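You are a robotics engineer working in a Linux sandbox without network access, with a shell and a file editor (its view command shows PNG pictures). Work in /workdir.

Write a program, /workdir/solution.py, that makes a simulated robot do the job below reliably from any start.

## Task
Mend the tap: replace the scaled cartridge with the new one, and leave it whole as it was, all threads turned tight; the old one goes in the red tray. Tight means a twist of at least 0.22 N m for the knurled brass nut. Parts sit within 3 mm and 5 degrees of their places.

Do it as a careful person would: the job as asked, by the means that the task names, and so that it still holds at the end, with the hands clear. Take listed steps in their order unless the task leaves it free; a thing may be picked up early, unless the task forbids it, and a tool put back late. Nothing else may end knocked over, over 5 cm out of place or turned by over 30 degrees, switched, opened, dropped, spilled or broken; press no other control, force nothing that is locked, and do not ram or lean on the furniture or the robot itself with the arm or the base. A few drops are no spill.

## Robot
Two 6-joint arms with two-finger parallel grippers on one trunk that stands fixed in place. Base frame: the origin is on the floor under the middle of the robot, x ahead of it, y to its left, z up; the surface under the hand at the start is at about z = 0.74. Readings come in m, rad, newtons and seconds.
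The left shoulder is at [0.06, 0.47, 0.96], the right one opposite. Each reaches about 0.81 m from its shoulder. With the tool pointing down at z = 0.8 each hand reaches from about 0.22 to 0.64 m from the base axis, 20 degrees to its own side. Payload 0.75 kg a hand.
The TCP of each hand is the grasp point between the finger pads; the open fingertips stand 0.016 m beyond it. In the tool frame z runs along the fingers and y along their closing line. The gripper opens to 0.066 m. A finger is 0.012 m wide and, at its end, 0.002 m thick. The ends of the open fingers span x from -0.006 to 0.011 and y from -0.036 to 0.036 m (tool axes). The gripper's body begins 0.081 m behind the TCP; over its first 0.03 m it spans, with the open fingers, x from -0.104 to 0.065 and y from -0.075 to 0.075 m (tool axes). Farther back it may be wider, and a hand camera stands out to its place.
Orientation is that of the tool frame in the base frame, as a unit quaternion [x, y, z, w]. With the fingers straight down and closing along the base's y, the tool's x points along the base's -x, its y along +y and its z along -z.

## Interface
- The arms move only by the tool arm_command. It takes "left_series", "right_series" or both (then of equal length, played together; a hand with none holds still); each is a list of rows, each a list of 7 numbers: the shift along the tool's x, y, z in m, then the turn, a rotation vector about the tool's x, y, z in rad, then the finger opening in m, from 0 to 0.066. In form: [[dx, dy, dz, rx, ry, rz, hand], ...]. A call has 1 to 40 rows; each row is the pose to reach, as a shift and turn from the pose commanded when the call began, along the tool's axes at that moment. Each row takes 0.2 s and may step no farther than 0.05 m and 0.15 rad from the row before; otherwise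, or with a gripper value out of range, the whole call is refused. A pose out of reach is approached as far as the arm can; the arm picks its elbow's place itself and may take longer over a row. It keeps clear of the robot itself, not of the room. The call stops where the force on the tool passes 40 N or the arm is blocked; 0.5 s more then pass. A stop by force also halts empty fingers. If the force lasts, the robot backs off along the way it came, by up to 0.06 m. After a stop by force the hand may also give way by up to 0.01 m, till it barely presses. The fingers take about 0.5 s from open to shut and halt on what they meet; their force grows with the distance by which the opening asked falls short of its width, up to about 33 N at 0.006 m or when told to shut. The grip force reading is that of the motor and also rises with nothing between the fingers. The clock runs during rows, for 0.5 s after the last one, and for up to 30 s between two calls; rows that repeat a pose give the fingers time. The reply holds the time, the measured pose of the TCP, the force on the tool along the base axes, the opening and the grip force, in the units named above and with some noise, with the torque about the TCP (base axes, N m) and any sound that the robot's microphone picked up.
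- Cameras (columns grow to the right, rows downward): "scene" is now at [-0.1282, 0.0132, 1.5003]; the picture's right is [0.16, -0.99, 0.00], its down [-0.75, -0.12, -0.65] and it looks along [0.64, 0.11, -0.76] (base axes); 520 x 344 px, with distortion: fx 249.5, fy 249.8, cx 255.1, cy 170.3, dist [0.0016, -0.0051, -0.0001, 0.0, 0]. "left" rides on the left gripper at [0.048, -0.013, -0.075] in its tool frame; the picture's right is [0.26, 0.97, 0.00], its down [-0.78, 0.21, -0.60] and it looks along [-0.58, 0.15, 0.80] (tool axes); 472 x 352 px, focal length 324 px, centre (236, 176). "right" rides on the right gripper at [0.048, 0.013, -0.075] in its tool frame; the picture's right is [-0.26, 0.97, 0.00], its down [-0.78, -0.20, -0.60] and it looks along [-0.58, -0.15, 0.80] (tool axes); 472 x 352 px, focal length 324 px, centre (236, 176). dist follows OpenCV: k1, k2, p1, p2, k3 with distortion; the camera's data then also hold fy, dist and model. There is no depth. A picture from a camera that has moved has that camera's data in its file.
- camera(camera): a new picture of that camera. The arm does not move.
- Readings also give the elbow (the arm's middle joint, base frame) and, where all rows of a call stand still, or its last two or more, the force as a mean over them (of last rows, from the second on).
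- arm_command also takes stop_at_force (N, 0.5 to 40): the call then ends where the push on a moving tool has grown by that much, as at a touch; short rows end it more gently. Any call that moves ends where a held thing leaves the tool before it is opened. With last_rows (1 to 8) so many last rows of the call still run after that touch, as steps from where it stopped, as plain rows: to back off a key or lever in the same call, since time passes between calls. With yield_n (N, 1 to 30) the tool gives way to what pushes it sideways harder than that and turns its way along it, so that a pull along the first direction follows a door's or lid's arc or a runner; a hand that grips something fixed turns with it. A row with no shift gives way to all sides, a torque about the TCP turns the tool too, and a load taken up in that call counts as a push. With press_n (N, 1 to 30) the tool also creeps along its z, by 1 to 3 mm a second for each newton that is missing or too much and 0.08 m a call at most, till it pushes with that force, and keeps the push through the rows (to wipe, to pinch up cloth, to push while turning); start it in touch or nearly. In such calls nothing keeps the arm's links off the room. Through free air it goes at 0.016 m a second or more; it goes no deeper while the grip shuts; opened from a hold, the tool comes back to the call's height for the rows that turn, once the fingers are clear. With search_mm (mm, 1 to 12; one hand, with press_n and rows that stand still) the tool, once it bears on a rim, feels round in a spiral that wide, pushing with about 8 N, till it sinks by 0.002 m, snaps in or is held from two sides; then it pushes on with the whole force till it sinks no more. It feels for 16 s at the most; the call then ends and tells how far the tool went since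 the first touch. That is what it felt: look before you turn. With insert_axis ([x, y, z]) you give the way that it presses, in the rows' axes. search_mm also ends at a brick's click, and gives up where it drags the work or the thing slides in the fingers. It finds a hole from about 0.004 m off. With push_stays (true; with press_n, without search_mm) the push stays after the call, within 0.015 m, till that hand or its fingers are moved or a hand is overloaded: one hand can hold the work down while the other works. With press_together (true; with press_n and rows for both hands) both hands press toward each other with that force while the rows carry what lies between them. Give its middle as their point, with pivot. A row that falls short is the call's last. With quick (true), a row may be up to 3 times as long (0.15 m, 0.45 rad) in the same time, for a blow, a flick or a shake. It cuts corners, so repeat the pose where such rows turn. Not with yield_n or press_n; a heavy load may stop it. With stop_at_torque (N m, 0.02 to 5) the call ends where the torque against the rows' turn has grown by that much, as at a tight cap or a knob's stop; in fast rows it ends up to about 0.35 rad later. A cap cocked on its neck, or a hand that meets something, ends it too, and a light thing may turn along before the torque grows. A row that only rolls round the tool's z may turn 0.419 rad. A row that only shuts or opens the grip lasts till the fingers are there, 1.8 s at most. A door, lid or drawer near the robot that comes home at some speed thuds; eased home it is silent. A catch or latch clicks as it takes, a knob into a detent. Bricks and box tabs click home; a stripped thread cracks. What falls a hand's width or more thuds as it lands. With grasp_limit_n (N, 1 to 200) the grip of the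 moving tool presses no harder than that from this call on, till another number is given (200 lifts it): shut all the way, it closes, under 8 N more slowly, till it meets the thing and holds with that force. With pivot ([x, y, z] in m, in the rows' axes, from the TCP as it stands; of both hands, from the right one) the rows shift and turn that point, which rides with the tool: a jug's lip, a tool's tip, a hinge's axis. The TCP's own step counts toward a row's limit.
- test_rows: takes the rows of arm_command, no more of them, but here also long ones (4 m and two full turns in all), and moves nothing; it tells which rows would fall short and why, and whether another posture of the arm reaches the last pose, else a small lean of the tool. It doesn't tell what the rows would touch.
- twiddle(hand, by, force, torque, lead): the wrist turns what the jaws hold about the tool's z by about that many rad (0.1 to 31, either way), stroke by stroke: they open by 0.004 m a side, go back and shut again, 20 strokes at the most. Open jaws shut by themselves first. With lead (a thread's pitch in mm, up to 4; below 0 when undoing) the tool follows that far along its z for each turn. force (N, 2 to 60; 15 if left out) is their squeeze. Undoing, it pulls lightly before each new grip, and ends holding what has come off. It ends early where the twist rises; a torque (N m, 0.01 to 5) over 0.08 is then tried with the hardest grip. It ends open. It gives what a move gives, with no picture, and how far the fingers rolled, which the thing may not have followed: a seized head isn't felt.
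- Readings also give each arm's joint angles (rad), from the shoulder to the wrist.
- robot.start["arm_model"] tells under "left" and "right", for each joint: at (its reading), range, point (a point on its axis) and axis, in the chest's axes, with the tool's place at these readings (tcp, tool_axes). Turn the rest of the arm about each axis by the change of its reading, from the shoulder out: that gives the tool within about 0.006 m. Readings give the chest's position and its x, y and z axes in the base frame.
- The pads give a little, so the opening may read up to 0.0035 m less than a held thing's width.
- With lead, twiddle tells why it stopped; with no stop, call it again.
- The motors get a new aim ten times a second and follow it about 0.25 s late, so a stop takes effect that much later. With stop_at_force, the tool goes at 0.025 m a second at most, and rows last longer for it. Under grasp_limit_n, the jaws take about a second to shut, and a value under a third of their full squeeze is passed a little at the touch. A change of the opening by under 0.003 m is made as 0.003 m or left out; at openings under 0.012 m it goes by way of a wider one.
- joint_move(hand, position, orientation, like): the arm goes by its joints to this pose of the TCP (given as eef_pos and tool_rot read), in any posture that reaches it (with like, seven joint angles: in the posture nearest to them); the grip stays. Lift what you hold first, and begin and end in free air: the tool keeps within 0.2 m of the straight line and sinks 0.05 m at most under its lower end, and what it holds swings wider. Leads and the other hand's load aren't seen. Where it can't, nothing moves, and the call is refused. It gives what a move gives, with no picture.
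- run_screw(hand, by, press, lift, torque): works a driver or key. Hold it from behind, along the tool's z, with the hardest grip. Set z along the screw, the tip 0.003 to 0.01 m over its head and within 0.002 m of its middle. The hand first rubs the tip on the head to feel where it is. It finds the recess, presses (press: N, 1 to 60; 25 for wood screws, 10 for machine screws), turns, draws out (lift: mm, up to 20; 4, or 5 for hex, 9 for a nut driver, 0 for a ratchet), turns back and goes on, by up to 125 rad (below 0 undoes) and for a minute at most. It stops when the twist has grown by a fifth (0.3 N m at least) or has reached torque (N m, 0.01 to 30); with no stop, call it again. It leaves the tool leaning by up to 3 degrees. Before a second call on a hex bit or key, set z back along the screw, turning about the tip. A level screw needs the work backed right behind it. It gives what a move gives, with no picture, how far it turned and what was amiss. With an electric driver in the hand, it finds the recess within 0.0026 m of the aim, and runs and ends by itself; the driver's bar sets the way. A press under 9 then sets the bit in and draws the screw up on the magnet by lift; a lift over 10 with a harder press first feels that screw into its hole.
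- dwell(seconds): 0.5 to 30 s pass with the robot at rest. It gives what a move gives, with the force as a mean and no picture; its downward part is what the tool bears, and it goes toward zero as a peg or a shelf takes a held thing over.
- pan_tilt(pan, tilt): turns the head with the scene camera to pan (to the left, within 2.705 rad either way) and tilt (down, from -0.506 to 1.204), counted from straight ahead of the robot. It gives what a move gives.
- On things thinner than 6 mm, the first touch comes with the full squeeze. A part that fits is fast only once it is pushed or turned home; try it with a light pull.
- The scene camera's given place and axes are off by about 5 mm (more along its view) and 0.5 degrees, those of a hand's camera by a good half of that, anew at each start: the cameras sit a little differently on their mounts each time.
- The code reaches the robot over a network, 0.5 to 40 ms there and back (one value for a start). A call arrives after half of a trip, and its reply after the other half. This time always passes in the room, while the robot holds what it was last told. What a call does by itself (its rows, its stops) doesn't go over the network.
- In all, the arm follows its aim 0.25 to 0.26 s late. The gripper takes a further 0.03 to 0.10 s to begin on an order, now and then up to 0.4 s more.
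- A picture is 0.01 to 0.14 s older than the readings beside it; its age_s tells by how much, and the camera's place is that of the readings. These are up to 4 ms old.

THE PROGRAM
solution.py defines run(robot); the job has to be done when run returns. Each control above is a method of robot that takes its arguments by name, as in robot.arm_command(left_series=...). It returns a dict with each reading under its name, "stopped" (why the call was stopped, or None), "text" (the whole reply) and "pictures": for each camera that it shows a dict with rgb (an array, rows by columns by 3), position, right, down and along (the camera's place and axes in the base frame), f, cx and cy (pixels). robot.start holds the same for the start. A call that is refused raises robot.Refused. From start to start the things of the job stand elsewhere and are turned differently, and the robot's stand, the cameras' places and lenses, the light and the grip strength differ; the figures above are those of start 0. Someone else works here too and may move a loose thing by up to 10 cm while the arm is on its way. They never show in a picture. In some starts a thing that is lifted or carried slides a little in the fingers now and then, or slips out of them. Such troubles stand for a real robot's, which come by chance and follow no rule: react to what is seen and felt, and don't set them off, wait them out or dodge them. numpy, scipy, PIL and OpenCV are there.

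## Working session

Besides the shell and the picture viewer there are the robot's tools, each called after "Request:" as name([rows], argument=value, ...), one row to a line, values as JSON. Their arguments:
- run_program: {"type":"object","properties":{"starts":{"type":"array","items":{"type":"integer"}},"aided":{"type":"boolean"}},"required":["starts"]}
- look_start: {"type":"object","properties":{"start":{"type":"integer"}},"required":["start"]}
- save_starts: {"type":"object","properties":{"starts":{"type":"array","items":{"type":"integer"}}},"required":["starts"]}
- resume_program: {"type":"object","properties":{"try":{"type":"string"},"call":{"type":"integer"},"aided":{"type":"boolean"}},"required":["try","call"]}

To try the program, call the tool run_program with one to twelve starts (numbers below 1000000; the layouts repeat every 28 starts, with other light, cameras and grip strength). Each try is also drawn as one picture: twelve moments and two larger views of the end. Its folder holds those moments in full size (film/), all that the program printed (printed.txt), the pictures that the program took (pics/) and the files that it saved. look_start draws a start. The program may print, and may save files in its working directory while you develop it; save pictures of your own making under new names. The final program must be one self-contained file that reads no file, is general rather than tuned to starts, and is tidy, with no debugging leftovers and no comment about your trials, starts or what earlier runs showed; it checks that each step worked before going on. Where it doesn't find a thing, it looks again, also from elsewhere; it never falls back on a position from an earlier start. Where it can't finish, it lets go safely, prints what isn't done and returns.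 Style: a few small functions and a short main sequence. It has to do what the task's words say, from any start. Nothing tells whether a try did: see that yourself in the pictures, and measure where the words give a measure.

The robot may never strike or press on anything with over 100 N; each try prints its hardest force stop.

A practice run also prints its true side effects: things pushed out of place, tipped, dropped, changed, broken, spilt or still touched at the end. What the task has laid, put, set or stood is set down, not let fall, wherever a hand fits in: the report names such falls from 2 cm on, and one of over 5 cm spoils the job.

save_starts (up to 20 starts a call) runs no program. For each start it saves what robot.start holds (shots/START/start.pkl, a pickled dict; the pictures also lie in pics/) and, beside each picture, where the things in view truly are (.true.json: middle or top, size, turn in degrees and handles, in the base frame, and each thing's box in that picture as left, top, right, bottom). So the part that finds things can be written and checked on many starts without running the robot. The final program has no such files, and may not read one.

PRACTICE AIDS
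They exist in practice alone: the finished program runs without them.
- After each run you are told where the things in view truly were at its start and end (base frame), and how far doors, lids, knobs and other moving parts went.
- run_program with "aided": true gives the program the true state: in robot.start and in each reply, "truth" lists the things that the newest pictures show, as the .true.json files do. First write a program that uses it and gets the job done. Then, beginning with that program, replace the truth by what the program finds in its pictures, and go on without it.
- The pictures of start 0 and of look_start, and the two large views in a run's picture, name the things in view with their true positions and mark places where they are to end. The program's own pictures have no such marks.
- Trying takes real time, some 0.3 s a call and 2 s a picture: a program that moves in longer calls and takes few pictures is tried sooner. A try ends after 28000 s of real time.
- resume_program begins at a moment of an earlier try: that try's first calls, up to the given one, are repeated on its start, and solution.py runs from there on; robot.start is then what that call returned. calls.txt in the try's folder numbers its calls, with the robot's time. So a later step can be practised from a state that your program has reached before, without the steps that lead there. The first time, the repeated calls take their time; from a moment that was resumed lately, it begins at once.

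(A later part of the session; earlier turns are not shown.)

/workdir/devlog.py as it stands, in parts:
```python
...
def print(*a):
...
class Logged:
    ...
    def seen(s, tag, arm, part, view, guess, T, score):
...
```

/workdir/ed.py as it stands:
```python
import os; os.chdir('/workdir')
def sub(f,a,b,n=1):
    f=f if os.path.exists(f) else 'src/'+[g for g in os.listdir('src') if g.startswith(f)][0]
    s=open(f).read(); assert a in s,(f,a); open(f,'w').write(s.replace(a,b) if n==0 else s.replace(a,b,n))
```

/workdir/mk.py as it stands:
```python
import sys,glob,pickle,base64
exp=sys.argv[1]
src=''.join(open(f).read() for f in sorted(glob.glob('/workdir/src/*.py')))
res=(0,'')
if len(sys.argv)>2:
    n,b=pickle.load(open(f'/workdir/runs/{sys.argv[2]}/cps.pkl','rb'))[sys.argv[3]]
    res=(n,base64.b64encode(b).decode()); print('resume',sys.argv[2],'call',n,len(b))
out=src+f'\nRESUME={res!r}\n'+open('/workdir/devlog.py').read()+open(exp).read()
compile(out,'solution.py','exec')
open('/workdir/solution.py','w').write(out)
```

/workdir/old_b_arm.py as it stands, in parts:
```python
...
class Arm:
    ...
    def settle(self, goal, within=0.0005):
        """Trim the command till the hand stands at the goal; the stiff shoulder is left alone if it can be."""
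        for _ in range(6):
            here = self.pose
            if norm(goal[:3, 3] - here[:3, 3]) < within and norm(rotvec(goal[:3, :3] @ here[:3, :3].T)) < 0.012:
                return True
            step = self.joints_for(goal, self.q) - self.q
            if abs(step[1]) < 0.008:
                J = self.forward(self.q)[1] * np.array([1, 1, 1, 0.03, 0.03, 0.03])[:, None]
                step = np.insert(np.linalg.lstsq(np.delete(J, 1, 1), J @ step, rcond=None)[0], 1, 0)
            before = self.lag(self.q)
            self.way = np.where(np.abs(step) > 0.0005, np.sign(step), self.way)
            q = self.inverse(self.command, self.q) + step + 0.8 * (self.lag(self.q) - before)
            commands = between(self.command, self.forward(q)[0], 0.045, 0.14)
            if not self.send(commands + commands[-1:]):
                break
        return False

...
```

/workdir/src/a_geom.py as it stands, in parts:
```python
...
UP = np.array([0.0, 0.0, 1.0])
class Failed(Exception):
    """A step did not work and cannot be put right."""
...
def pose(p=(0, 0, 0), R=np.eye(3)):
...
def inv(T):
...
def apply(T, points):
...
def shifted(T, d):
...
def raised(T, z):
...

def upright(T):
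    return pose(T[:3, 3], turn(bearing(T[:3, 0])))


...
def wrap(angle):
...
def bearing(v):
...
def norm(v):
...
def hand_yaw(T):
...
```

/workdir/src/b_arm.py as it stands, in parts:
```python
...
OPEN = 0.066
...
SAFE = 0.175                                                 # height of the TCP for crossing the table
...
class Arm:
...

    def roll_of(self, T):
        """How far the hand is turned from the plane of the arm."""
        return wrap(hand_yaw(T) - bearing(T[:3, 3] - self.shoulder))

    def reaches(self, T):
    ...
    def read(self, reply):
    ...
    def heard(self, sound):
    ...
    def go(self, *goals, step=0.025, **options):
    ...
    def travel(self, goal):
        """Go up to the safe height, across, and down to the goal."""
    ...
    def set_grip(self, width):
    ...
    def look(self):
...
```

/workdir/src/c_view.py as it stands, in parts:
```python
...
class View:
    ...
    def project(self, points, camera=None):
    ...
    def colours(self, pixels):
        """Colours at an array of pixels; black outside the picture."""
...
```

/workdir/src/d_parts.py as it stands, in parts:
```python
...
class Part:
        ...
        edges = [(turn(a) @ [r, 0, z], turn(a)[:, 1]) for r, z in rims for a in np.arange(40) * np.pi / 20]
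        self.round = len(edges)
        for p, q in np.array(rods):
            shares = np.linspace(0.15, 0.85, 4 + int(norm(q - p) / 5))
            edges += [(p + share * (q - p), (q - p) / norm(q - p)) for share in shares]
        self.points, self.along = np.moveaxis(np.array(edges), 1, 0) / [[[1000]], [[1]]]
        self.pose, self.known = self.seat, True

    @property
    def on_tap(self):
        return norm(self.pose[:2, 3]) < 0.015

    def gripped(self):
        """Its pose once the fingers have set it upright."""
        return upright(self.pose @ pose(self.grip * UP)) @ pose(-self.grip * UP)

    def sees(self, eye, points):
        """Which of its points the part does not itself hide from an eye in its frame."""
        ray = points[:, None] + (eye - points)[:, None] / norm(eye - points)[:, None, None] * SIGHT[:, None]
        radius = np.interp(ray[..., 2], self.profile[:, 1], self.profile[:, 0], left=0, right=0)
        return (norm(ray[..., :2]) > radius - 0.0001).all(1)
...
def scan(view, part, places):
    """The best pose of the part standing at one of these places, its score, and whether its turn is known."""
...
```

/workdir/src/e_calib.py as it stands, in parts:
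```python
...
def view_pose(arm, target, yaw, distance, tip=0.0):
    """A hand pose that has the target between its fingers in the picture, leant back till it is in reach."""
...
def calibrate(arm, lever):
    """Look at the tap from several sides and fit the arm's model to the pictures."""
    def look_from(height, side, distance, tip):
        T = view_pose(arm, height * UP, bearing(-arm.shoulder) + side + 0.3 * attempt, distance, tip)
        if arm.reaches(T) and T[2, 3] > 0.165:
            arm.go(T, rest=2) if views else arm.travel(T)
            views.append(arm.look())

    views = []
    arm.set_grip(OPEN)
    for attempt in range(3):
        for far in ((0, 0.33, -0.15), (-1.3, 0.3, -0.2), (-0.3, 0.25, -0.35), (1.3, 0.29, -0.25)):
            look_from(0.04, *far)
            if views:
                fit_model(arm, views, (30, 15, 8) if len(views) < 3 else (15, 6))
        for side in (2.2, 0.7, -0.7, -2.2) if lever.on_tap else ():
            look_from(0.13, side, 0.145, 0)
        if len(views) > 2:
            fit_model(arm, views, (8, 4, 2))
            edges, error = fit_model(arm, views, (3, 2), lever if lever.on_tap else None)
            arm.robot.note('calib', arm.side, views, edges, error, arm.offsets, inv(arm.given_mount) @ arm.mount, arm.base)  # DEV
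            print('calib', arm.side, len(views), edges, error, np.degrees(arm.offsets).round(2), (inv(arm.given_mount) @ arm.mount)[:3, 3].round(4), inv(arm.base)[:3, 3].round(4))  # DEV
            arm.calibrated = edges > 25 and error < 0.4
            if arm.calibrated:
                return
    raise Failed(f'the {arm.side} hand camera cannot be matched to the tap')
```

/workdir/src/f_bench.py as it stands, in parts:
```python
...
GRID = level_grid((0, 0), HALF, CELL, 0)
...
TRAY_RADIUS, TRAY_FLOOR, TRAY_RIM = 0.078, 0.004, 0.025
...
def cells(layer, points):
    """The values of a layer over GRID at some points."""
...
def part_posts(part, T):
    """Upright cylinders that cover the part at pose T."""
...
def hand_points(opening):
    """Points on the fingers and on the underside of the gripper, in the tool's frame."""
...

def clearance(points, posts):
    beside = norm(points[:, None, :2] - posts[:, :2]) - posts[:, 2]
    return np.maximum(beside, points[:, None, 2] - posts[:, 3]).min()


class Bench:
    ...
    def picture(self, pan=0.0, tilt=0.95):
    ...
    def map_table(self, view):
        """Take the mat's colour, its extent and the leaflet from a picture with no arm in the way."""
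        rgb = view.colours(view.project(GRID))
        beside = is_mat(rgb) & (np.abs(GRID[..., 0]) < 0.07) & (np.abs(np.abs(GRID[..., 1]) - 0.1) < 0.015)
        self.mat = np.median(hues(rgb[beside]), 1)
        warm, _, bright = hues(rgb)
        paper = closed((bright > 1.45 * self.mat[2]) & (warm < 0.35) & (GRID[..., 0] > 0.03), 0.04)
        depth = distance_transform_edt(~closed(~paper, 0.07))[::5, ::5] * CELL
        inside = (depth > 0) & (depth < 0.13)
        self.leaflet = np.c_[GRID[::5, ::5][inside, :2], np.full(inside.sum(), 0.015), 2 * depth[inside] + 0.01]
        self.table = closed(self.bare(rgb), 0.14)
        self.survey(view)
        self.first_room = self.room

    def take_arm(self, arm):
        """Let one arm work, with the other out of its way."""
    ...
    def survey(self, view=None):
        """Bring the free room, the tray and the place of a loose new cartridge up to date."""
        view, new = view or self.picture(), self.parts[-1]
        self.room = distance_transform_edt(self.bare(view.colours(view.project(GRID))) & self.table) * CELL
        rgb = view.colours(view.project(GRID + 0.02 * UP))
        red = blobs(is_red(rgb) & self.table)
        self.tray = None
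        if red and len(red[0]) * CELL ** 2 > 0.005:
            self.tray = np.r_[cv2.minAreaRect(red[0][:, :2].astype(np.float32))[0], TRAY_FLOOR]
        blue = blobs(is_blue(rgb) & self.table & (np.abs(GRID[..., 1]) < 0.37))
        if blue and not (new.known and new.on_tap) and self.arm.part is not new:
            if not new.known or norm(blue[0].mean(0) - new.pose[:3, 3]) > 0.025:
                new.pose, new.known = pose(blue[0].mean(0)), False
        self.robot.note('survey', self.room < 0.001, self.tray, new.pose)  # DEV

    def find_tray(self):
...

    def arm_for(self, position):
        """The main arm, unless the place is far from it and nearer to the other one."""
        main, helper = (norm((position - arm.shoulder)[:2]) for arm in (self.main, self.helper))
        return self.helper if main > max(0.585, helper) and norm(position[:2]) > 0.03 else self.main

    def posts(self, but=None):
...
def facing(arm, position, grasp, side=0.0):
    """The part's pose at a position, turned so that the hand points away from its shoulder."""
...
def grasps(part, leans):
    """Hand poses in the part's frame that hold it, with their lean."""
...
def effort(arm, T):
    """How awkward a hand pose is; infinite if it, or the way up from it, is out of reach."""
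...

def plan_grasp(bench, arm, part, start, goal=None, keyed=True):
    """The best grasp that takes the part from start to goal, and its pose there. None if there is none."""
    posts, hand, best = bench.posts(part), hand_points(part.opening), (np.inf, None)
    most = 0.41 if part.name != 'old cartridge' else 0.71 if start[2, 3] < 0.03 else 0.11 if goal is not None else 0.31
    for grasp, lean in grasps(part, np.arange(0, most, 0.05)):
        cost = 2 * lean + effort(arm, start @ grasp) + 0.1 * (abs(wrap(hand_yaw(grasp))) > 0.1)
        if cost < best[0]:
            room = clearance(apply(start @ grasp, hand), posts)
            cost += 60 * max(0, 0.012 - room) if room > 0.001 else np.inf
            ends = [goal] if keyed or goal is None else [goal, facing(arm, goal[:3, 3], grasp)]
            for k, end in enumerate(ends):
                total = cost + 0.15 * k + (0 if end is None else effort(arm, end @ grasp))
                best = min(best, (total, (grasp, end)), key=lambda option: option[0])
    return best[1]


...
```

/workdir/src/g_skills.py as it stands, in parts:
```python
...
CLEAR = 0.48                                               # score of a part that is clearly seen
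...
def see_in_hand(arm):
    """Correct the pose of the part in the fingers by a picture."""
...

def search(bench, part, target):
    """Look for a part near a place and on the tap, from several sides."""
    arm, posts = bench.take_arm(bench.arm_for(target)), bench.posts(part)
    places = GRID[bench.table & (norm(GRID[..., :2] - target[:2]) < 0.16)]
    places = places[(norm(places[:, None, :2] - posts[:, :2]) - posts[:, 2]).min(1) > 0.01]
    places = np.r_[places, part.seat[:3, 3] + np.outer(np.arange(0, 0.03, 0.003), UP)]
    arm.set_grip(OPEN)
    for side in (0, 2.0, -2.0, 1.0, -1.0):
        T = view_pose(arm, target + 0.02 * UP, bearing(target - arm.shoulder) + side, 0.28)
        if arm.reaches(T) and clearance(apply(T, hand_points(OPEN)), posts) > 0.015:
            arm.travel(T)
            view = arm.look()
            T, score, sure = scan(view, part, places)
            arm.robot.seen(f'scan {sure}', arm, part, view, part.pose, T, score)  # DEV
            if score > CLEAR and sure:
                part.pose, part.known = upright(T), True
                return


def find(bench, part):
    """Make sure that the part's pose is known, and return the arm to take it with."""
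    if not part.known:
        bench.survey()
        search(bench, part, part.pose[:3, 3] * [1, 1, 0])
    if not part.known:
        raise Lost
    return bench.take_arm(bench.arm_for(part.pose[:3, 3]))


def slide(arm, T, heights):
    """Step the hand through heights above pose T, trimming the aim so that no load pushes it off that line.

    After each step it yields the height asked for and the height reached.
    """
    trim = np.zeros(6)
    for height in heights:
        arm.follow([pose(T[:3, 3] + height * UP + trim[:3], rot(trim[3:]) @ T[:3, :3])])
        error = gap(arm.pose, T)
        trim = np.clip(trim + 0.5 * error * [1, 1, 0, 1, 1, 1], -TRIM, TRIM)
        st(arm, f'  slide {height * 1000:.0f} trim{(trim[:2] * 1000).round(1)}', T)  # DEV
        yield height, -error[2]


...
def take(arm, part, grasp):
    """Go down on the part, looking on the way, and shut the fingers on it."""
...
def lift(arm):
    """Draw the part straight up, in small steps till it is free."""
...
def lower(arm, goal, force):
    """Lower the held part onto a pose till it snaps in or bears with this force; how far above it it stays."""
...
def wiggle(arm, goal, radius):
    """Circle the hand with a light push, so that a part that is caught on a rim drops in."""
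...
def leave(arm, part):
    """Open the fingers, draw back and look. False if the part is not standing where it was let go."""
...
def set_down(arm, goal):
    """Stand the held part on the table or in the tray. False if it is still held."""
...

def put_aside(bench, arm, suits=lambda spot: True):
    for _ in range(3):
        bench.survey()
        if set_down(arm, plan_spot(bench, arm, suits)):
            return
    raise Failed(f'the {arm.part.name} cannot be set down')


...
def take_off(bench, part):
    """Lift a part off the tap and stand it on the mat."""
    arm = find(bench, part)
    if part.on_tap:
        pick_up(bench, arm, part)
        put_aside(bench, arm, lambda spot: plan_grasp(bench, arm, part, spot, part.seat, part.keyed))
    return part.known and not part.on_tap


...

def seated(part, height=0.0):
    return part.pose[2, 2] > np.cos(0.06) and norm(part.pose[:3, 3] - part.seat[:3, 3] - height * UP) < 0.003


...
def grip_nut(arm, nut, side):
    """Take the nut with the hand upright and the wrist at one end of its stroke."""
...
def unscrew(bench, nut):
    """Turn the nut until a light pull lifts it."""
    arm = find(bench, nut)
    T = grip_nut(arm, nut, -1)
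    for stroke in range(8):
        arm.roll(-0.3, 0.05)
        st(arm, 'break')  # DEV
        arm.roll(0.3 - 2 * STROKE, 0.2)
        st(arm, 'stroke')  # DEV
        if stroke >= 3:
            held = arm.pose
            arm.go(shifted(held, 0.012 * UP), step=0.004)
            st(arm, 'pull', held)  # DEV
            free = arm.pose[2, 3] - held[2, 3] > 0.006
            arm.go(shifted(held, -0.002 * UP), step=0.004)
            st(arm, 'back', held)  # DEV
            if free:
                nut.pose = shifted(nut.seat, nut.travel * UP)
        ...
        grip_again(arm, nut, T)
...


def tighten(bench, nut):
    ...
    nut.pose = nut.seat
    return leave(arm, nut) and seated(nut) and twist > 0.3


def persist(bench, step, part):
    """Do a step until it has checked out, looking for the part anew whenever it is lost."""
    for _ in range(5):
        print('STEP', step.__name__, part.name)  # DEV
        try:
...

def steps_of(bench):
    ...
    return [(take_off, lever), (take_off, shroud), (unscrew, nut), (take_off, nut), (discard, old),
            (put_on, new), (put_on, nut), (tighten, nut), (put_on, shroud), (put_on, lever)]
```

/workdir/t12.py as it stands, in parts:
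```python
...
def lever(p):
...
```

```bash
cd /workdir && cp -r src src_c4 && cat > p1.py <<'EOF'
from ed import sub
# geometry
sub('a_', '''def upright(T):''', '''def on_tap(T):
    return norm(T[:2, 3]) < 0.015


def upright(T):''')
sub('d_', '''    @property
    def on_tap(self):
        return norm(self.pose[:2, 3]) < 0.015

''', '')
sub('e_', 'lever.on_tap', 'on_tap(lever.pose)', 0)
sub('f_', 'new.on_tap', 'on_tap(new.pose)')
sub('g_', 'part.on_tap', 'on_tap(part.pose)', 0)
sub('f_', '''        self.survey(view)
        self.first_room = self.room
''', '''        self.survey(view)
''')
sub('f_', '''    def arm_for(self, position):
        """The main arm, unless the place is far from it and nearer to the other one."""
        main, helper = (norm((position - arm.shoulder)[:2]) for arm in (self.main, self.helper))
        return self.helper if main > max(0.585, helper) and norm(position[:2]) > 0.03 else self.main
''', '''    def arm_for(self, position):
        """The main arm, unless the place is far from it and nearer to the other one."""
        main, helper = (arm.distance(position) for arm in (self.main, self.helper))
        return self.helper if main > max(0.61, helper) and norm(position[:2]) > 0.03 else self.main
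''')
sub('b_', '''    def roll_of(self, T):''', '''    def distance(self, position):
        return norm((position - self.shoulder)[..., :2])

    def roll_of(self, T):''')
s=open('src/f_bench.py').read()
i=s.index('def plan_grasp')
s=s[:i]+'''def most_lean(part, start, goal):
    """Parts go on and off the tap with the hand nearly upright; elsewhere it may lean to reach them."""
    if on_tap(start):
        return 0.31 if goal is None else 0.11
    if goal is not None and on_tap(goal):
        return 0.16
    return 0.91 if 'cartridge' in part.name else 0.41


def plan_grasp(bench, part, start, goal=None, keyed=True):
    """The best arm and grasp to take the part from start to goal, and its pose there. None if there are none."""
    posts, hand, best = bench.posts(part), hand_points(part.opening), (np.inf, None)
    at_tap = on_tap(start) or goal is not None and on_tap(goal)
    for arm in [bench.main] if at_tap else [bench.main, bench.helper]:
        for grasp, lean in grasps(part, np.arange(0, most_lean(part, start, goal), 0.05)):
            cost = 2 * lean + 1.1 * (arm is bench.helper) + 0.1 * (abs(wrap(hand_yaw(grasp))) > 0.1)
            if cost < best[0] and (cost := cost + effort(arm, start @ grasp)) < best[0]:
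                room = clearance(apply(start @ grasp, hand), posts)
                cost += 60 * max(0, 0.012 - room) if room > 0.001 else np.inf
                ends = [goal] if keyed or goal is None else [goal, facing(arm, goal[:3, 3], grasp)]
                for k, end in enumerate(ends):
                    total = cost + 0.15 * k + (0 if end is None else effort(arm, end @ grasp))
                    best = min(best, (total, (arm, grasp, end)), key=lambda option: option[0])
    return best[1]


def free_spots(bench, arm, margin):
    """Poses on the bare mat for the part that the arm holds, the handiest first."""
    part, grasp, posts = arm.part, inv(arm.hold), bench.posts(arm.part)
    places, hand = GRID[::3, ::3].reshape(-1, 3), hand_points(part.opening)
    room, out = np.minimum(cells(bench.room, places), beside(places, posts)), arm.distance(places)
    shared = np.maximum(*[other.distance(places) for other in bench.arms]) < 0.63
    cost = norm(places) - 4 * np.minimum(room, 0.065) + 2 * np.maximum(0, np.abs(out - 0.44) - 0.08) + 0.05 * shared
    for k in np.argsort(cost):
        for side in (0, 0.6, -0.6, 1.3, -1.3, 2.1, -2.1) if room[k] > part.radius + 0.008 and 0.27 < out[k] < 0.75 else ():
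            spot = facing(arm, places[k], grasp, side)
            if effort(arm, spot @ grasp) < np.inf:
                points, own = apply(spot @ grasp, hand), part_posts(part, spot)
                if ((cells(bench.room, own) - own[:, 2]).min() > 0.6 * margin
                        and cells(bench.room, points[points[:, 2] < 0.06]).min(initial=1) > 0.2 * margin
                        and min(clearance(points, posts), beside(own, posts).min() - part.radius) > margin):
                    yield spot


def plan_spot(bench, arm, wishes):
    """The handiest free spot that meets one of the wishes, taken in their order, or else any."""
    for wish in (*wishes, lambda spot: True):
        for margin in (0.025, 0.012):
            for spot in filter(wish, free_spots(bench, arm, margin)):
                return spot
    raise Failed(f'there is no room on the table for the {arm.part.name}')


'''
s=s.replace('''def clearance(points, posts):
    beside = norm(points[:, None, :2] - posts[:, :2]) - posts[:, 2]
    return np.maximum(beside, points[:, None, 2] - posts[:, 3]).min()
''','''def beside(points, posts):
    """How far each point lies to the side of the nearest post."""
    return (norm(points[:, None, :2] - posts[:, :2]) - posts[:, 2]).min(1)


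def clearance(points, posts):
    sideways = norm(points[:, None, :2] - posts[:, :2]) - posts[:, 2]
    return np.maximum(sideways, points[:, None, 2] - posts[:, 3]).min()
''')
open('src/f_bench.py','w').write(s)

s=open('src/g_skills.py').read()
i=s.index('def search'); j=s.index('def slide')
s=s[:i]+'''def search(bench, part, target):
    """Look for a part near a place and on the tap, from several sides."""
    arm, posts = bench.take_arm(bench.arm_for(target)), bench.posts(part)
    places = GRID[bench.table & (norm(GRID[..., :2] - target[:2]) < 0.16)]
    places = places[beside(places, posts[posts[:, 2] != TRAY_RADIUS]) > 0.01]
    places = np.r_[places, part.seat[:3, 3] + np.outer(np.arange(0, 0.03, 0.003), UP)]
    arm.set_grip(OPEN)
    for side in (0, 2.0, -2.0, 1.0, -1.0):
        T = view_pose(arm, target + 0.02 * UP, bearing(target - arm.shoulder) + side, 0.28)
        if arm.reaches(T) and clearance(apply(T, hand_points(OPEN)), posts) > 0.015:
            arm.travel(T)
            view = arm.look()
            T, score, sure = scan(view, part, places)
            arm.robot.seen(f'scan {sure}', arm, part, view, part.pose, T, score)  # DEV
            if score > CLEAR and sure:
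                part.pose, part.known = upright(T), True
                return


def find(bench, part):
    """Make sure that the part's pose is known: look where it was last, and then farther afield."""
    if not part.known:
        bench.survey()
    last = part.pose[:3, 3] * [1, 1, 0]
    for target in last + [(0, 0, 0), (0, 0.17, 0), (0, -0.17, 0), (0.14, 0, 0), (-0.12, 0, 0)]:
        if not part.known and cells(bench.table, target):
            search(bench, part, target)
    if not part.known:
        raise Lost


'''+s[j:]
i=s.index('def put_aside'); j=s.index('def seated')
s=s[:i]+'''def put_aside(bench, *wishes):
    for _ in range(3):
        bench.survey()
        if set_down(bench.arm, plan_spot(bench, bench.arm, wishes)):
            return
    raise Failed(f'the {bench.arm.part.name} cannot be set down')


def pick_up(bench, part, goal=None, keyed=True):
    """Lift the part with a grasp that also serves at the goal if there is one; returns the pose to put it in."""
    plan = plan_grasp(bench, part, part.gripped(), goal, keyed) or plan_grasp(bench, part, part.gripped())
    if plan is None:
        raise Failed(f'the {part.name} is out of reach')
    arm, grasp, end = plan
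    take(bench.take_arm(arm), part, grasp)
    lift(arm)
    return end


# ---------------------------------------------------------------- the steps of the job

def put_at_hand(bench, part):
    """Stand the held part where the main arm can take it to the tap, or at least reach it."""
    near = lambda spot, distance: bench.main.distance(spot[:3, 3]) < distance
    put_aside(bench, lambda spot: near(spot, 0.56) and plan_grasp(bench, part, spot, part.seat, part.keyed),
              lambda spot: near(spot, 0.64))


def take_off(bench, part):
    """Lift a part off the tap and stand it on the mat."""
    find(bench, part)
    if on_tap(part.pose):
        pick_up(bench, part)
        put_at_hand(bench, part)
    return part.known and not on_tap(part.pose)


def in_tray(bench, part):
    bench.find_tray()
    return part.known and norm(part.pose[:2, 3] - bench.tray[:2]) < 0.03


def discard(bench, part):
    """Stand the old cartridge in the red tray."""
    def target():
        inward = (bench.arm.shoulder - bench.tray) * [1, 1, 0]
        return bench.tray + inward / norm(inward) * np.clip(norm(inward) - 0.68, 0, 0.012)

    find(bench, part)
    if in_tray(bench, part):
        return True
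    pick_up(bench, part, pose(target()), False)
    arm = bench.arm
    for _ in range(3):
        goal = facing(arm, target(), inv(arm.hold))
        if effort(arm, goal @ inv(arm.hold)) < np.inf:
            arm.travel(raised(goal @ inv(arm.hold), SAFE))
            bench.find_tray()
            if norm(target() - goal[:3, 3]) < 0.012 and set_down(arm, goal):
                return in_tray(bench, part)
    put_aside(bench, lambda spot: plan_grasp(bench, part, spot, pose(target()), False))
    return False


def check_tray(bench, part):
    """With the hands clear, see that the old cartridge still stands in the tray."""
    bench.arm.travel(bench.arm.rest)
    view = bench.picture()
    part.known &= part.colour(view.colours(view.project(apply(part.pose, part.top)))).mean() > 0.4
    print('check tray', part.colour(view.colours(view.project(apply(part.pose, part.top)))).mean())  # DEV
    return discard(bench, part)


def insert(arm, part, end):
    """Push the held part home on the tap. False if it does not go in."""
    arm.travel(raised(end @ inv(arm.hold), SAFE))
    see_in_hand(arm)
    if effort(arm, end @ inv(arm.hold)) == np.inf:
        return False
    arm.go(raised(end @ inv(arm.hold), SAFE - 0.012), step=0.006)
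    for radius in (0.003, 0.005):
        if lower(arm, end, 10) < 0.0025:
            break
        wiggle(arm, end, radius)
    if arm.heard('snap') or lower(arm, end, part.push) < 0.005:
        return True
    lift(arm)
    return False


def put_on(bench, part):
    """Put a part in its place on the tap; the nut is only laid on its thread."""
    find(bench, part)
    end = pick_up(bench, part, shifted(part.seat, part.travel * UP), part.keyed)
    if end is None or not insert(bench.arm, part, end):
        put_at_hand(bench, part)
        return False
    part.pose = end
    return leave(bench.arm, part) and seated(part, part.travel)


'''+s[j:]
s=s.replace('''    arm = find(bench, nut)
    T = grip_nut(arm, nut, -1)''','''    find(bench, nut)
    if not on_tap(nut.pose):
        return True
    arm = bench.take_arm(bench.main)
    T = grip_nut(arm, nut, -1)''')
s=s.replace('''    arm = find(bench, nut)
    T = grip_nut(arm, nut, 1)''','''    find(bench, nut)
    if not on_tap(nut.pose):
        persist(bench, put_on, nut)
    arm = bench.take_arm(bench.main)
    T = grip_nut(arm, nut, 1)''')
s=s.replace('''    return leave(arm, nut) and seated(nut) and twist > 0.3
''','''    if leave(arm, nut) and seated(nut):
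        return twist > 0.3
    persist(bench, unscrew, nut)
    persist(bench, put_on, nut)
    return False
''')
s=s.replace("for _ in range(5):\n        print('STEP'","for _ in range(6):\n        print('STEP'")
s=s.replace("(put_on, shroud), (put_on, lever)]","(put_on, shroud), (put_on, lever), (check_tray, old)]")
open('src/g_skills.py','w').write(s)
EOF
python3 p1.py && python3 --version && python3 mk.py exp3.py && grep -n "on_tap" src/*.py | cut -c1-150
```

```text
Python 3.13.15
src/a_geom.py:62:def on_tap(T):
src/e_calib.py:130:        for side in (2.2, 0.7, -0.7, -2.2) if on_tap(lever.pose) else ():
src/e_calib.py:134:            edges, error = fit_model(arm, views, (3, 2), lever if on_tap(lever.pose) else None)
src/f_bench.py:130:        if blue and not (new.known and on_tap(new.pose)) and self.arm.part is not new:
src/f_bench.py:177:    if on_tap(start):
src/f_bench.py:179:    if goal is not None and on_tap(goal):
src/f_bench.py:187:    at_tap = on_tap(start) or goal is not None and on_tap(goal)
src/g_skills.py:195:    if on_tap(part.pose):
src/g_skills.py:198:    return part.known and not on_tap(part.pose)
src/g_skills.py:289:    if not on_tap(nut.pose):
src/g_skills.py:315:    if not on_tap(nut.pose):
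```

Request:
run_program(starts=[8,9,15,16,13,21,12,25], aided=true)

```text
start 8: the program ran to its end; ended at 714 s after 488 calls; force stops 3, the hardest at 40 N; side effects: none; picture: runs/026_start8/film.png
truly, at the start (base frame, m): new cartridge middle [0.335, -0.129, 0.774], turned 60.0 degrees; chrome shroud middle [0.462, 0.08, 0.831], turned -90.0 degrees; tap lever middle [0.428, 0.08, 0.866], turned -90.0 degrees; red tray top [0.395, 0.3, 0.744], turned -115.0 degrees; red tray middle [0.395, 0.3, 0.752], turned -115.0 degrees; leaflet middle [0.657, 0.027, 0.873], turned -95.0 degrees
truly, at the end (base frame, m): chrome shroud middle [0.462, 0.08, 0.831], turned -90.0 degrees; tap lever middle [0.428, 0.081, 0.866], turned -91.0 degrees; scaled cartridge middle [0.388, 0.301, 0.778], turned -117.0 degrees; red tray top [0.395, 0.3, 0.744], turned -115.0 degrees; valve head middle [0.387, 0.56, 0.767], turned -90.0 degrees; valve head middle [0.467, 0.52, 0.767], turned -90.0 degrees; red tray middle [0.395, 0.3, 0.752], turned -115.0 degrees; valve head middle [0.467, 0.6, 0.767], turned -90.0 degrees; thermometer middle [0.557, 0.53, 0.76], turned -90.0 degrees; air vent middle [0.557, 0.6, 0.783], turned -90.0 degrees; drilled block middle [0.557, 0.565, 0.751], turned -90.0 degrees
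truly, parts that move: element tester range dial turns from 0 (shut) to 150 (open) degrees: 0 at the start, 0 to 0 on the way, 0 at the end
ALL DONE
SUM 12 steps 0 wiggles

start 9: the program ran to its end; ended at 716 s after 481 calls; force stops 0; side effects: none; picture: runs/026_start9/film.png
truly, at the start (base frame, m): new cartridge middle [0.411, -0.146, 0.774], turned 159.0 degrees; chrome shroud middle [0.462, 0.03, 0.831], turned -90.0 degrees; tap lever middle [0.428, 0.03, 0.866], turned -90.0 degrees; red tray top [0.349, 0.233, 0.744], turned -95.0 degrees; red tray middle [0.349, 0.233, 0.752], turned -95.0 degrees; valve head middle [0.467, 0.47, 0.767], turned -90.0 degrees; valve head middle [0.387, 0.51, 0.767], turned -90.0 degrees; leaflet middle [0.681, 0.11, 0.873], turned -98.0 degrees; thermometer middle [0.557, 0.48, 0.76], turned -90.0 degrees
truly, at the end (base frame, m): chrome shroud middle [0.462, 0.03, 0.831], turned -90.0 degrees; tap lever middle [0.428, 0.03, 0.866], turned -90.0 degrees; scaled cartridge middle [0.344, 0.228, 0.778], turned -41.0 degrees; red tray top [0.349, 0.233, 0.744], turned -95.0 degrees; valve head middle [0.387, 0.51, 0.767], turned -90.0 degrees; valve head middle [0.467, 0.47, 0.767], turned -90.0 degrees; valve head middle [0.467, 0.55, 0.767], turned -90.0 degrees; red tray middle [0.349, 0.233, 0.752], turned -95.0 degrees; air vent middle [0.557, 0.55, 0.783], turned -90.0 degrees; thermometer middle [0.557, 0.48, 0.76], turned -90.0 degrees; drilled block middle [0.557, 0.515, 0.751], turned -90.0 degrees
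LOST t323.5 p[ -47.4 -175.6  112.1] tilt[-0.1  0.2] yaw62.1 F[1.9 1.7 4.2] M[-0.14  0.24 -0.07] w27.0 ff0.0
ALL DONE
SUM 13 steps 1 wiggles

start 15: the program ran to its end; ended at 687 s after 463 calls; force stops 0; side effects: none; picture: runs/026_start15/film.png
truly, at the start (base frame, m): new cartridge middle [0.322, -0.138, 0.774], turned 124.0 degrees; chrome shroud middle [0.412, 0.03, 0.831], turned -90.0 degrees; tap lever middle [0.378, 0.03, 0.866], turned -90.0 degrees; red tray top [0.429, 0.245, 0.744], turned -115.0 degrees; red tray middle [0.429, 0.245, 0.752], turned -115.0 degrees; leaflet middle [0.654, -0.028, 0.873], turned -95.0 degrees
truly, at the end (base frame, m): chrome shroud middle [0.412, 0.03, 0.831], turned -90.0 degrees; tap lever middle [0.378, 0.03, 0.866], turned -90.0 degrees; scaled cartridge middle [0.428, 0.244, 0.778], turned -121.0 degrees; red tray top [0.429, 0.245, 0.744], turned -115.0 degrees; valve head middle [0.337, 0.51, 0.767], turned -90.0 degrees; valve head middle [0.417, 0.47, 0.767], turned -90.0 degrees; valve head middle [0.417, 0.55, 0.767], turned -90.0 degrees; air vent middle [0.507, 0.55, 0.783], turned -90.0 degrees; thermometer middle [0.507, 0.48, 0.76], turned -90.0 degrees; drilled block middle [0.507, 0.515, 0.751], turned -90.0 degrees; red tray middle [0.429, 0.245, 0.752], turned -115.0 degrees
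truly, parts that move: element tester range dial turns from 0 (shut) to 150 (open) degrees: 0 at the start, 0 to 0 on the way, 0 at the end
ALL DONE
SUM 12 steps 0 wiggles

start 16: the program ran to its end; ended at 990 s after 631 calls; force stops 7, the hardest at 40 N; side effects: none; picture: runs/026_start16/film.png
truly, at the start (base frame, m): new cartridge middle [0.311, -0.12, 0.774], turned 119.0 degrees; chrome shroud middle [0.412, 0.03, 0.831], turned -90.0 degrees; tap lever middle [0.378, 0.03, 0.866], turned -90.0 degrees; red tray top [0.322, 0.166, 0.744], turned -114.0 degrees; red tray middle [0.322, 0.166, 0.752], turned -114.0 degrees; leaflet middle [0.606, -0.061, 0.873], turned -97.0 degrees
truly, at the end (base frame, m): new cartridge middle [0.411, 0.03, 0.834], turned -89.0 degrees; knurled brass nut middle [0.412, 0.03, 0.828], turned 3.0 degrees; chrome shroud middle [0.283, -0.011, 0.767], turned 130.0 degrees; tap lever middle [0.428, 0.263, 0.752], turned -119.0 degrees; scaled cartridge middle [0.311, 0.169, 0.778], turned -138.0 degrees; red tray top [0.322, 0.166, 0.744], turned -114.0 degrees; valve head middle [0.337, 0.51, 0.767], turned -90.0 degrees; valve head middle [0.417, 0.47, 0.767], turned -90.0 degrees; valve head middle [0.417, 0.55, 0.767], turned -90.0 degrees; air vent middle [0.507, 0.55, 0.783], turned -90.0 degrees; thermometer middle [0.507, 0.48, 0.76], turned -90.0 degrees; drilled block middle [0.507, 0.515, 0.751], turned -90.0 degrees; red tray middle [0.322, 0.166, 0.752], turned -114.0 degrees
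truly, parts that move: element tester range dial turns from 0 (shut) to 150 (open) degrees: 0 at the start, 0 to 0 on the way, 0 at the end
LOST t258.5 p[ -1.5  -2.2 164.4] tilt[ 0.1 -0. ] yaw-0.1 F[ 7.1 -8.9  3.2] M[0.21 0.14 0.03] w0.0 ff25.7 stopped in row 5 (left hand): the held thing 
LOST t887.9 p[-3.4 -4.7 85.2] tilt[-0.6  0.2] yaw-134.7 F[-10.9  12.8   7.7] M[-0.15 -0.3   0.12] w45.8 ff33.7
LOST t911.8 p[ 3.6 -2.4 88.9] tilt[ 2.2 -1.7] yaw-32.5 F[ 12.8 -17.3   0. ] M[ 0.07  0.23 -0.01] w46.2 ff32.9
LOST t935.0 p[ 3.7 -3.7 88.1] tilt[ 1.7 -2.2] yaw-44.9 F[-8.9  8.6 -0.2] M[-0.15  0.21  0.07] w45.8 ff33.0
LOST t956.7 p[ 3.5 -3.8 86.6] tilt[ 2.2 -2.2] yaw-45.9 F[ 17.5 -20.5  -0.2] M[-0.01  0.63 -0.01] w45.8 ff33.1
LOST t978.3 p[ 3.2 -3.2 87.3] tilt[ 2.  -2.4] yaw-45.0 F[ 13.1 -15.2   1.3] M[0.19 0.24 0.01] w45.6 ff33.5
FAILED it went wrong each time
SUM 16 steps 2 wiggles

start 13: the program ran to its end; ended at 382 s after 279 calls; force stops 4, the hardest at 40 N; side effects: none; picture: runs/026_start13/film.png
truly, at the start (base frame, m): new cartridge middle [0.277, -0.219, 0.774], turned 107.0 degrees; chrome shroud middle [0.412, -0.07, 0.831], turned -90.0 degrees; tap lever middle [0.378, -0.07, 0.866], turned -90.0 degrees; red tray top [0.391, 0.169, 0.744], turned -108.0 degrees; red tray middle [0.391, 0.169, 0.752], turned -108.0 degrees; leaflet middle [0.612, -0.001, 0.873], turned -85.0 degrees; valve head middle [0.417, 0.37, 0.767], turned -90.0 degrees; valve head middle [0.337, 0.41, 0.767], turned -90.0 degrees; thermometer middle [0.507, 0.38, 0.76], turned -90.0 degrees; valve head middle [0.417, 0.45, 0.767], turned -90.0 degrees; drilled block middle [0.507, 0.415, 0.751], turned -90.0 degrees; air vent middle [0.507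, 0.45, 0.783], turned -90.0 degrees
truly, at the end (base frame, m): new cartridge middle [0.277, -0.219, 0.774], turned 107.0 degrees; knurled brass nut middle [0.497, -0.297, 0.756], turned 7.0 degrees; chrome shroud middle [0.292, 0.002, 0.761], turned 48.0 degrees; tap lever middle [0.384, -0.246, 0.752], turned -55.0 degrees; scaled cartridge middle [0.304, -0.144, 0.774], turned -34.0 degrees; red tray top [0.391, 0.169, 0.744], turned -108.0 degrees; valve head middle [0.337, 0.41, 0.767], turned -90.0 degrees; valve head middle [0.417, 0.45, 0.767], turned -90.0 degrees; valve head middle [0.417, 0.37, 0.767], turned -90.0 degrees; air vent middle [0.507, 0.45, 0.783], turned -90.0 degrees; thermometer middle [0.507, 0.38, 0.76], turned -90.0 degrees; drilled block middle [0.507, 0.415, 0.751], turned -90.0 degrees; red tray middle [0.391, 0.169, 0.752], turned -108.0 degrees
LOST t309.3 p[-121.5  -97.8  137.9] tilt[21.1 30.5] yaw55.8 F[ 1.6 -0.2  0.9] M[0.05 0.14 0.15] w27.0 ff0.1 right hand out of reach, approached as far
LOST t324.7 p[-126.8  -97.9  142.7] tilt[21.7 30.1] yaw54.9 F[ 2.8 -0.1  3.3] M[-0.1   0.21  0.14] w27.0 ff0.0 right hand out of reach, approached as 
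LOST t341.3 p[-126.1  -97.3  143.1] tilt[20.1 31. ] yaw57.0 F[2.4 0.6 2.6] M[-0.02  0.23  0.19] w27.0 ff0.1
LOST t357.2 p[-126.9  -97.6  141.2] tilt[20.6 30.7] yaw56.6 F[1.5 0.8 2. ] M[-0.04  0.25  0.17] w27.0 ff0.0
LOST t373.2 p[-127.   -97.9  142.6] tilt[21.5 30.2] yaw54.9 F[ 4.4 -0.3  4.5] M[-0.12  0.22  0.15] w27.0 ff0.2
FAILED it went wrong each time
SUM 10 steps 0 wiggles

start 21: the program ran to its end; ended at 686 s after 499 calls; force stops 3, the hardest at 40 N; side effects: none; picture: runs/026_start21/film.png
truly, at the start (base frame, m): new cartridge middle [0.384, -0.175, 0.774], turned 7.0 degrees; chrome shroud middle [0.362, -0.02, 0.831], turned -90.0 degrees; tap lever middle [0.328, -0.02, 0.866], turned -90.0 degrees; red tray top [0.343, 0.209, 0.744], turned -102.0 degrees; red tray middle [0.343, 0.209, 0.752], turned -102.0 degrees; leaflet middle [0.566, 0.096, 0.873], turned -81.0 degrees; valve head middle [0.367, 0.42, 0.767], turned -90.0 degrees
truly, at the end (base frame, m): chrome shroud middle [0.362, -0.02, 0.831], turned -91.0 degrees; tap lever middle [0.328, -0.02, 0.866], turned -91.0 degrees; scaled cartridge middle [0.335, 0.202, 0.778], turned -19.0 degrees; red tray top [0.343, 0.209, 0.744], turned -102.0 degrees; valve head middle [0.287, 0.46, 0.767], turned -90.0 degrees; valve head middle [0.367, 0.42, 0.767], turned -90.0 degrees; valve head middle [0.367, 0.5, 0.767], turned -90.0 degrees; air vent middle [0.457, 0.5, 0.783], turned -90.0 degrees; thermometer middle [0.457, 0.43, 0.76], turned -90.0 degrees; drilled block middle [0.457, 0.465, 0.751], turned -90.0 degrees; red tray middle [0.343, 0.209, 0.752], turned -102.0 degrees
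ALL DONE
SUM 12 steps 0 wiggles

start 12: the program ran to its end; ended at 711 s after 501 calls; force stops 4, the hardest at 40 N; side effects: none; picture: runs/026_start12/film.png
truly, at the start (base frame, m): new cartridge middle [0.534, -0.191, 0.774], turned 7.0 degrees; chrome shroud middle [0.462, -0.22, 0.831], turned -90.0 degrees; tap lever middle [0.428, -0.22, 0.866], turned -90.0 degrees; red tray top [0.349, -0.022, 0.744], turned -104.0 degrees; red tray middle [0.349, -0.022, 0.752], turned -104.0 degrees; valve head middle [0.387, 0.26, 0.767], turned -90.0 degrees; valve head middle [0.467, 0.22, 0.767], turned -90.0 degrees; valve head middle [0.467, 0.3, 0.767], turned -90.0 degrees; thermometer middle [0.557, 0.23, 0.76], turned -90.0 degrees; leaflet middle [0.694, -0.27, 0.873], turned -86.0 degrees
truly, at the end (base frame, m): chrome shroud middle [0.462, -0.22, 0.831], turned -91.0 degrees; tap lever middle [0.428, -0.22, 0.866], turned -90.0 degrees; scaled cartridge middle [0.349, -0.02, 0.778], turned -34.0 degrees; red tray top [0.349, -0.022, 0.744], turned -104.0 degrees; valve head middle [0.387, 0.26, 0.767], turned -90.0 degrees; valve head middle [0.467, 0.3, 0.767], turned -90.0 degrees; valve head middle [0.467, 0.22, 0.767], turned -90.0 degrees; air vent middle [0.557, 0.3, 0.783], turned -90.0 degrees
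LOST t319.2 p[ 73.1  30.8 113.2] tilt[ 0.3 -0.1] yaw99.1 F[3.5 2.2 4. ] M[-0.12  0.19  0.04] w27.0 ff0.1
LOST t349.2 p[ 86.5 -31.2 157.4] tilt[5.8 0.5] yaw7.6 F[ 0.1 -0.1 -0.2] M[0.02 0.14 0.01] w0.0 ff25.8 stopped in row 10 (right hand): the held thing l
ALL DONE
SUM 14 steps 0 wiggles

start 25: the program ran to its end; ended at 998 s after 499 calls; force stops 8, the hardest at 40 N; side effects: monobloc cartridge is still touched; picture: runs/026_start25/film.png
truly, at the start (base frame, m): new cartridge middle [0.294, 0.062, 0.774], turned -172.0 degrees; chrome shroud middle [0.412, 0.08, 0.831], turned -90.0 degrees; tap lever middle [0.378, 0.08, 0.866], turned -90.0 degrees; red tray top [0.457, 0.299, 0.744], turned -69.0 degrees; red tray middle [0.457, 0.299, 0.752], turned -69.0 degrees; valve head middle [0.417, 0.52, 0.767], turned -90.0 degrees; thermometer middle [0.507, 0.53, 0.76], turned -90.0 degrees; valve head middle [0.337, 0.56, 0.767], turned -90.0 degrees; leaflet middle [0.652, 0.138, 0.873], turned -94.0 degrees; valve head middle [0.417, 0.6, 0.767], turned -90.0 degrees; air vent middle [0.507, 0.6, 0.783], turned -90.0 degrees; drilled block middle [0.507, 0.565, 0.751], turned -90.0 degrees
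truly, at the end (base frame, m): knurled brass nut middle [0.305, 0.296, 0.756], turned -19.0 degrees; chrome shroud middle [0.304, -0.028, 0.761], turned -154.0 degrees; tap lever middle [0.298, 0.196, 0.752], turned -60.0 degrees; scaled cartridge middle [0.449, 0.29, 0.778], turned -115.0 degrees; red tray top [0.457, 0.299, 0.744], turned -69.0 degrees; valve head middle [0.337, 0.56, 0.767], turned -90.0 degrees; valve head middle [0.417, 0.52, 0.767], turned -90.0 degrees; valve head middle [0.417, 0.6, 0.767], turned -90.0 degrees; thermometer middle [0.507, 0.53, 0.76], turned -90.0 degrees; red tray middle [0.457, 0.299, 0.752], turned -69.0 degrees; air vent middle [0.507, 0.6, 0.783], turned -90.0 degrees; drilled block middle [0.507, 0.565, 0.751], turned -90.0 degrees
truly, parts that move: element tester range dial turns from 0 (shut) to 150 (open) degrees: 0 at the start, 0 to 0 on the way, 0 at the end
LOST t328.7 p[-116.7  -18.8  166.2] tilt[-0.  -0.4] yaw11.4 F[-0.8  1.7 -0.7] M[-0.24 -0.15 -0.04] w0.0 ff25.8 heard: thud stopped in row 8 (left hand
LOST t473.5 p[ 22.1  83.4 181.6] tilt[ 0.3 -0. ] yaw-104.7 F[ 9.5 -8.  -1.6] M[ 0.02 -0.06  0.02] w65.9 ff0.1
LOST t602.1 p[ 21.2  83.7 181. ] tilt[ 0.3 -0.3] yaw-104.7 F[ 13.3 -11.7   0.4] M[0.21 0.16 0.02] w65.9 ff0.0
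LOST t730.6 p[ 20.4  81.9 182.3] tilt[ 0.2 -0.3] yaw-104.8 F[ 13.3 -11.5   0.1] M[0.14 0.22 0.04] w65.9 ff0.1
LOST t859.2 p[ 21.3  82.6 181.3] tilt[ 0.3 -0.3] yaw-104.7 F[ 9.7 -7.6 -1.5] M[-0.07  0.05  0.04] w65.9 ff0.0
LOST t988.2 p[ 20.7  82.  181.4] tilt[ 0.2 -0.3] yaw-104.7 F[ 13.2 -10.5   0. ] M[0.15 0.22 0.07] w65.9 ff0.2
FAILED it went wrong each time
SUM 11 steps 0 wiggles
```

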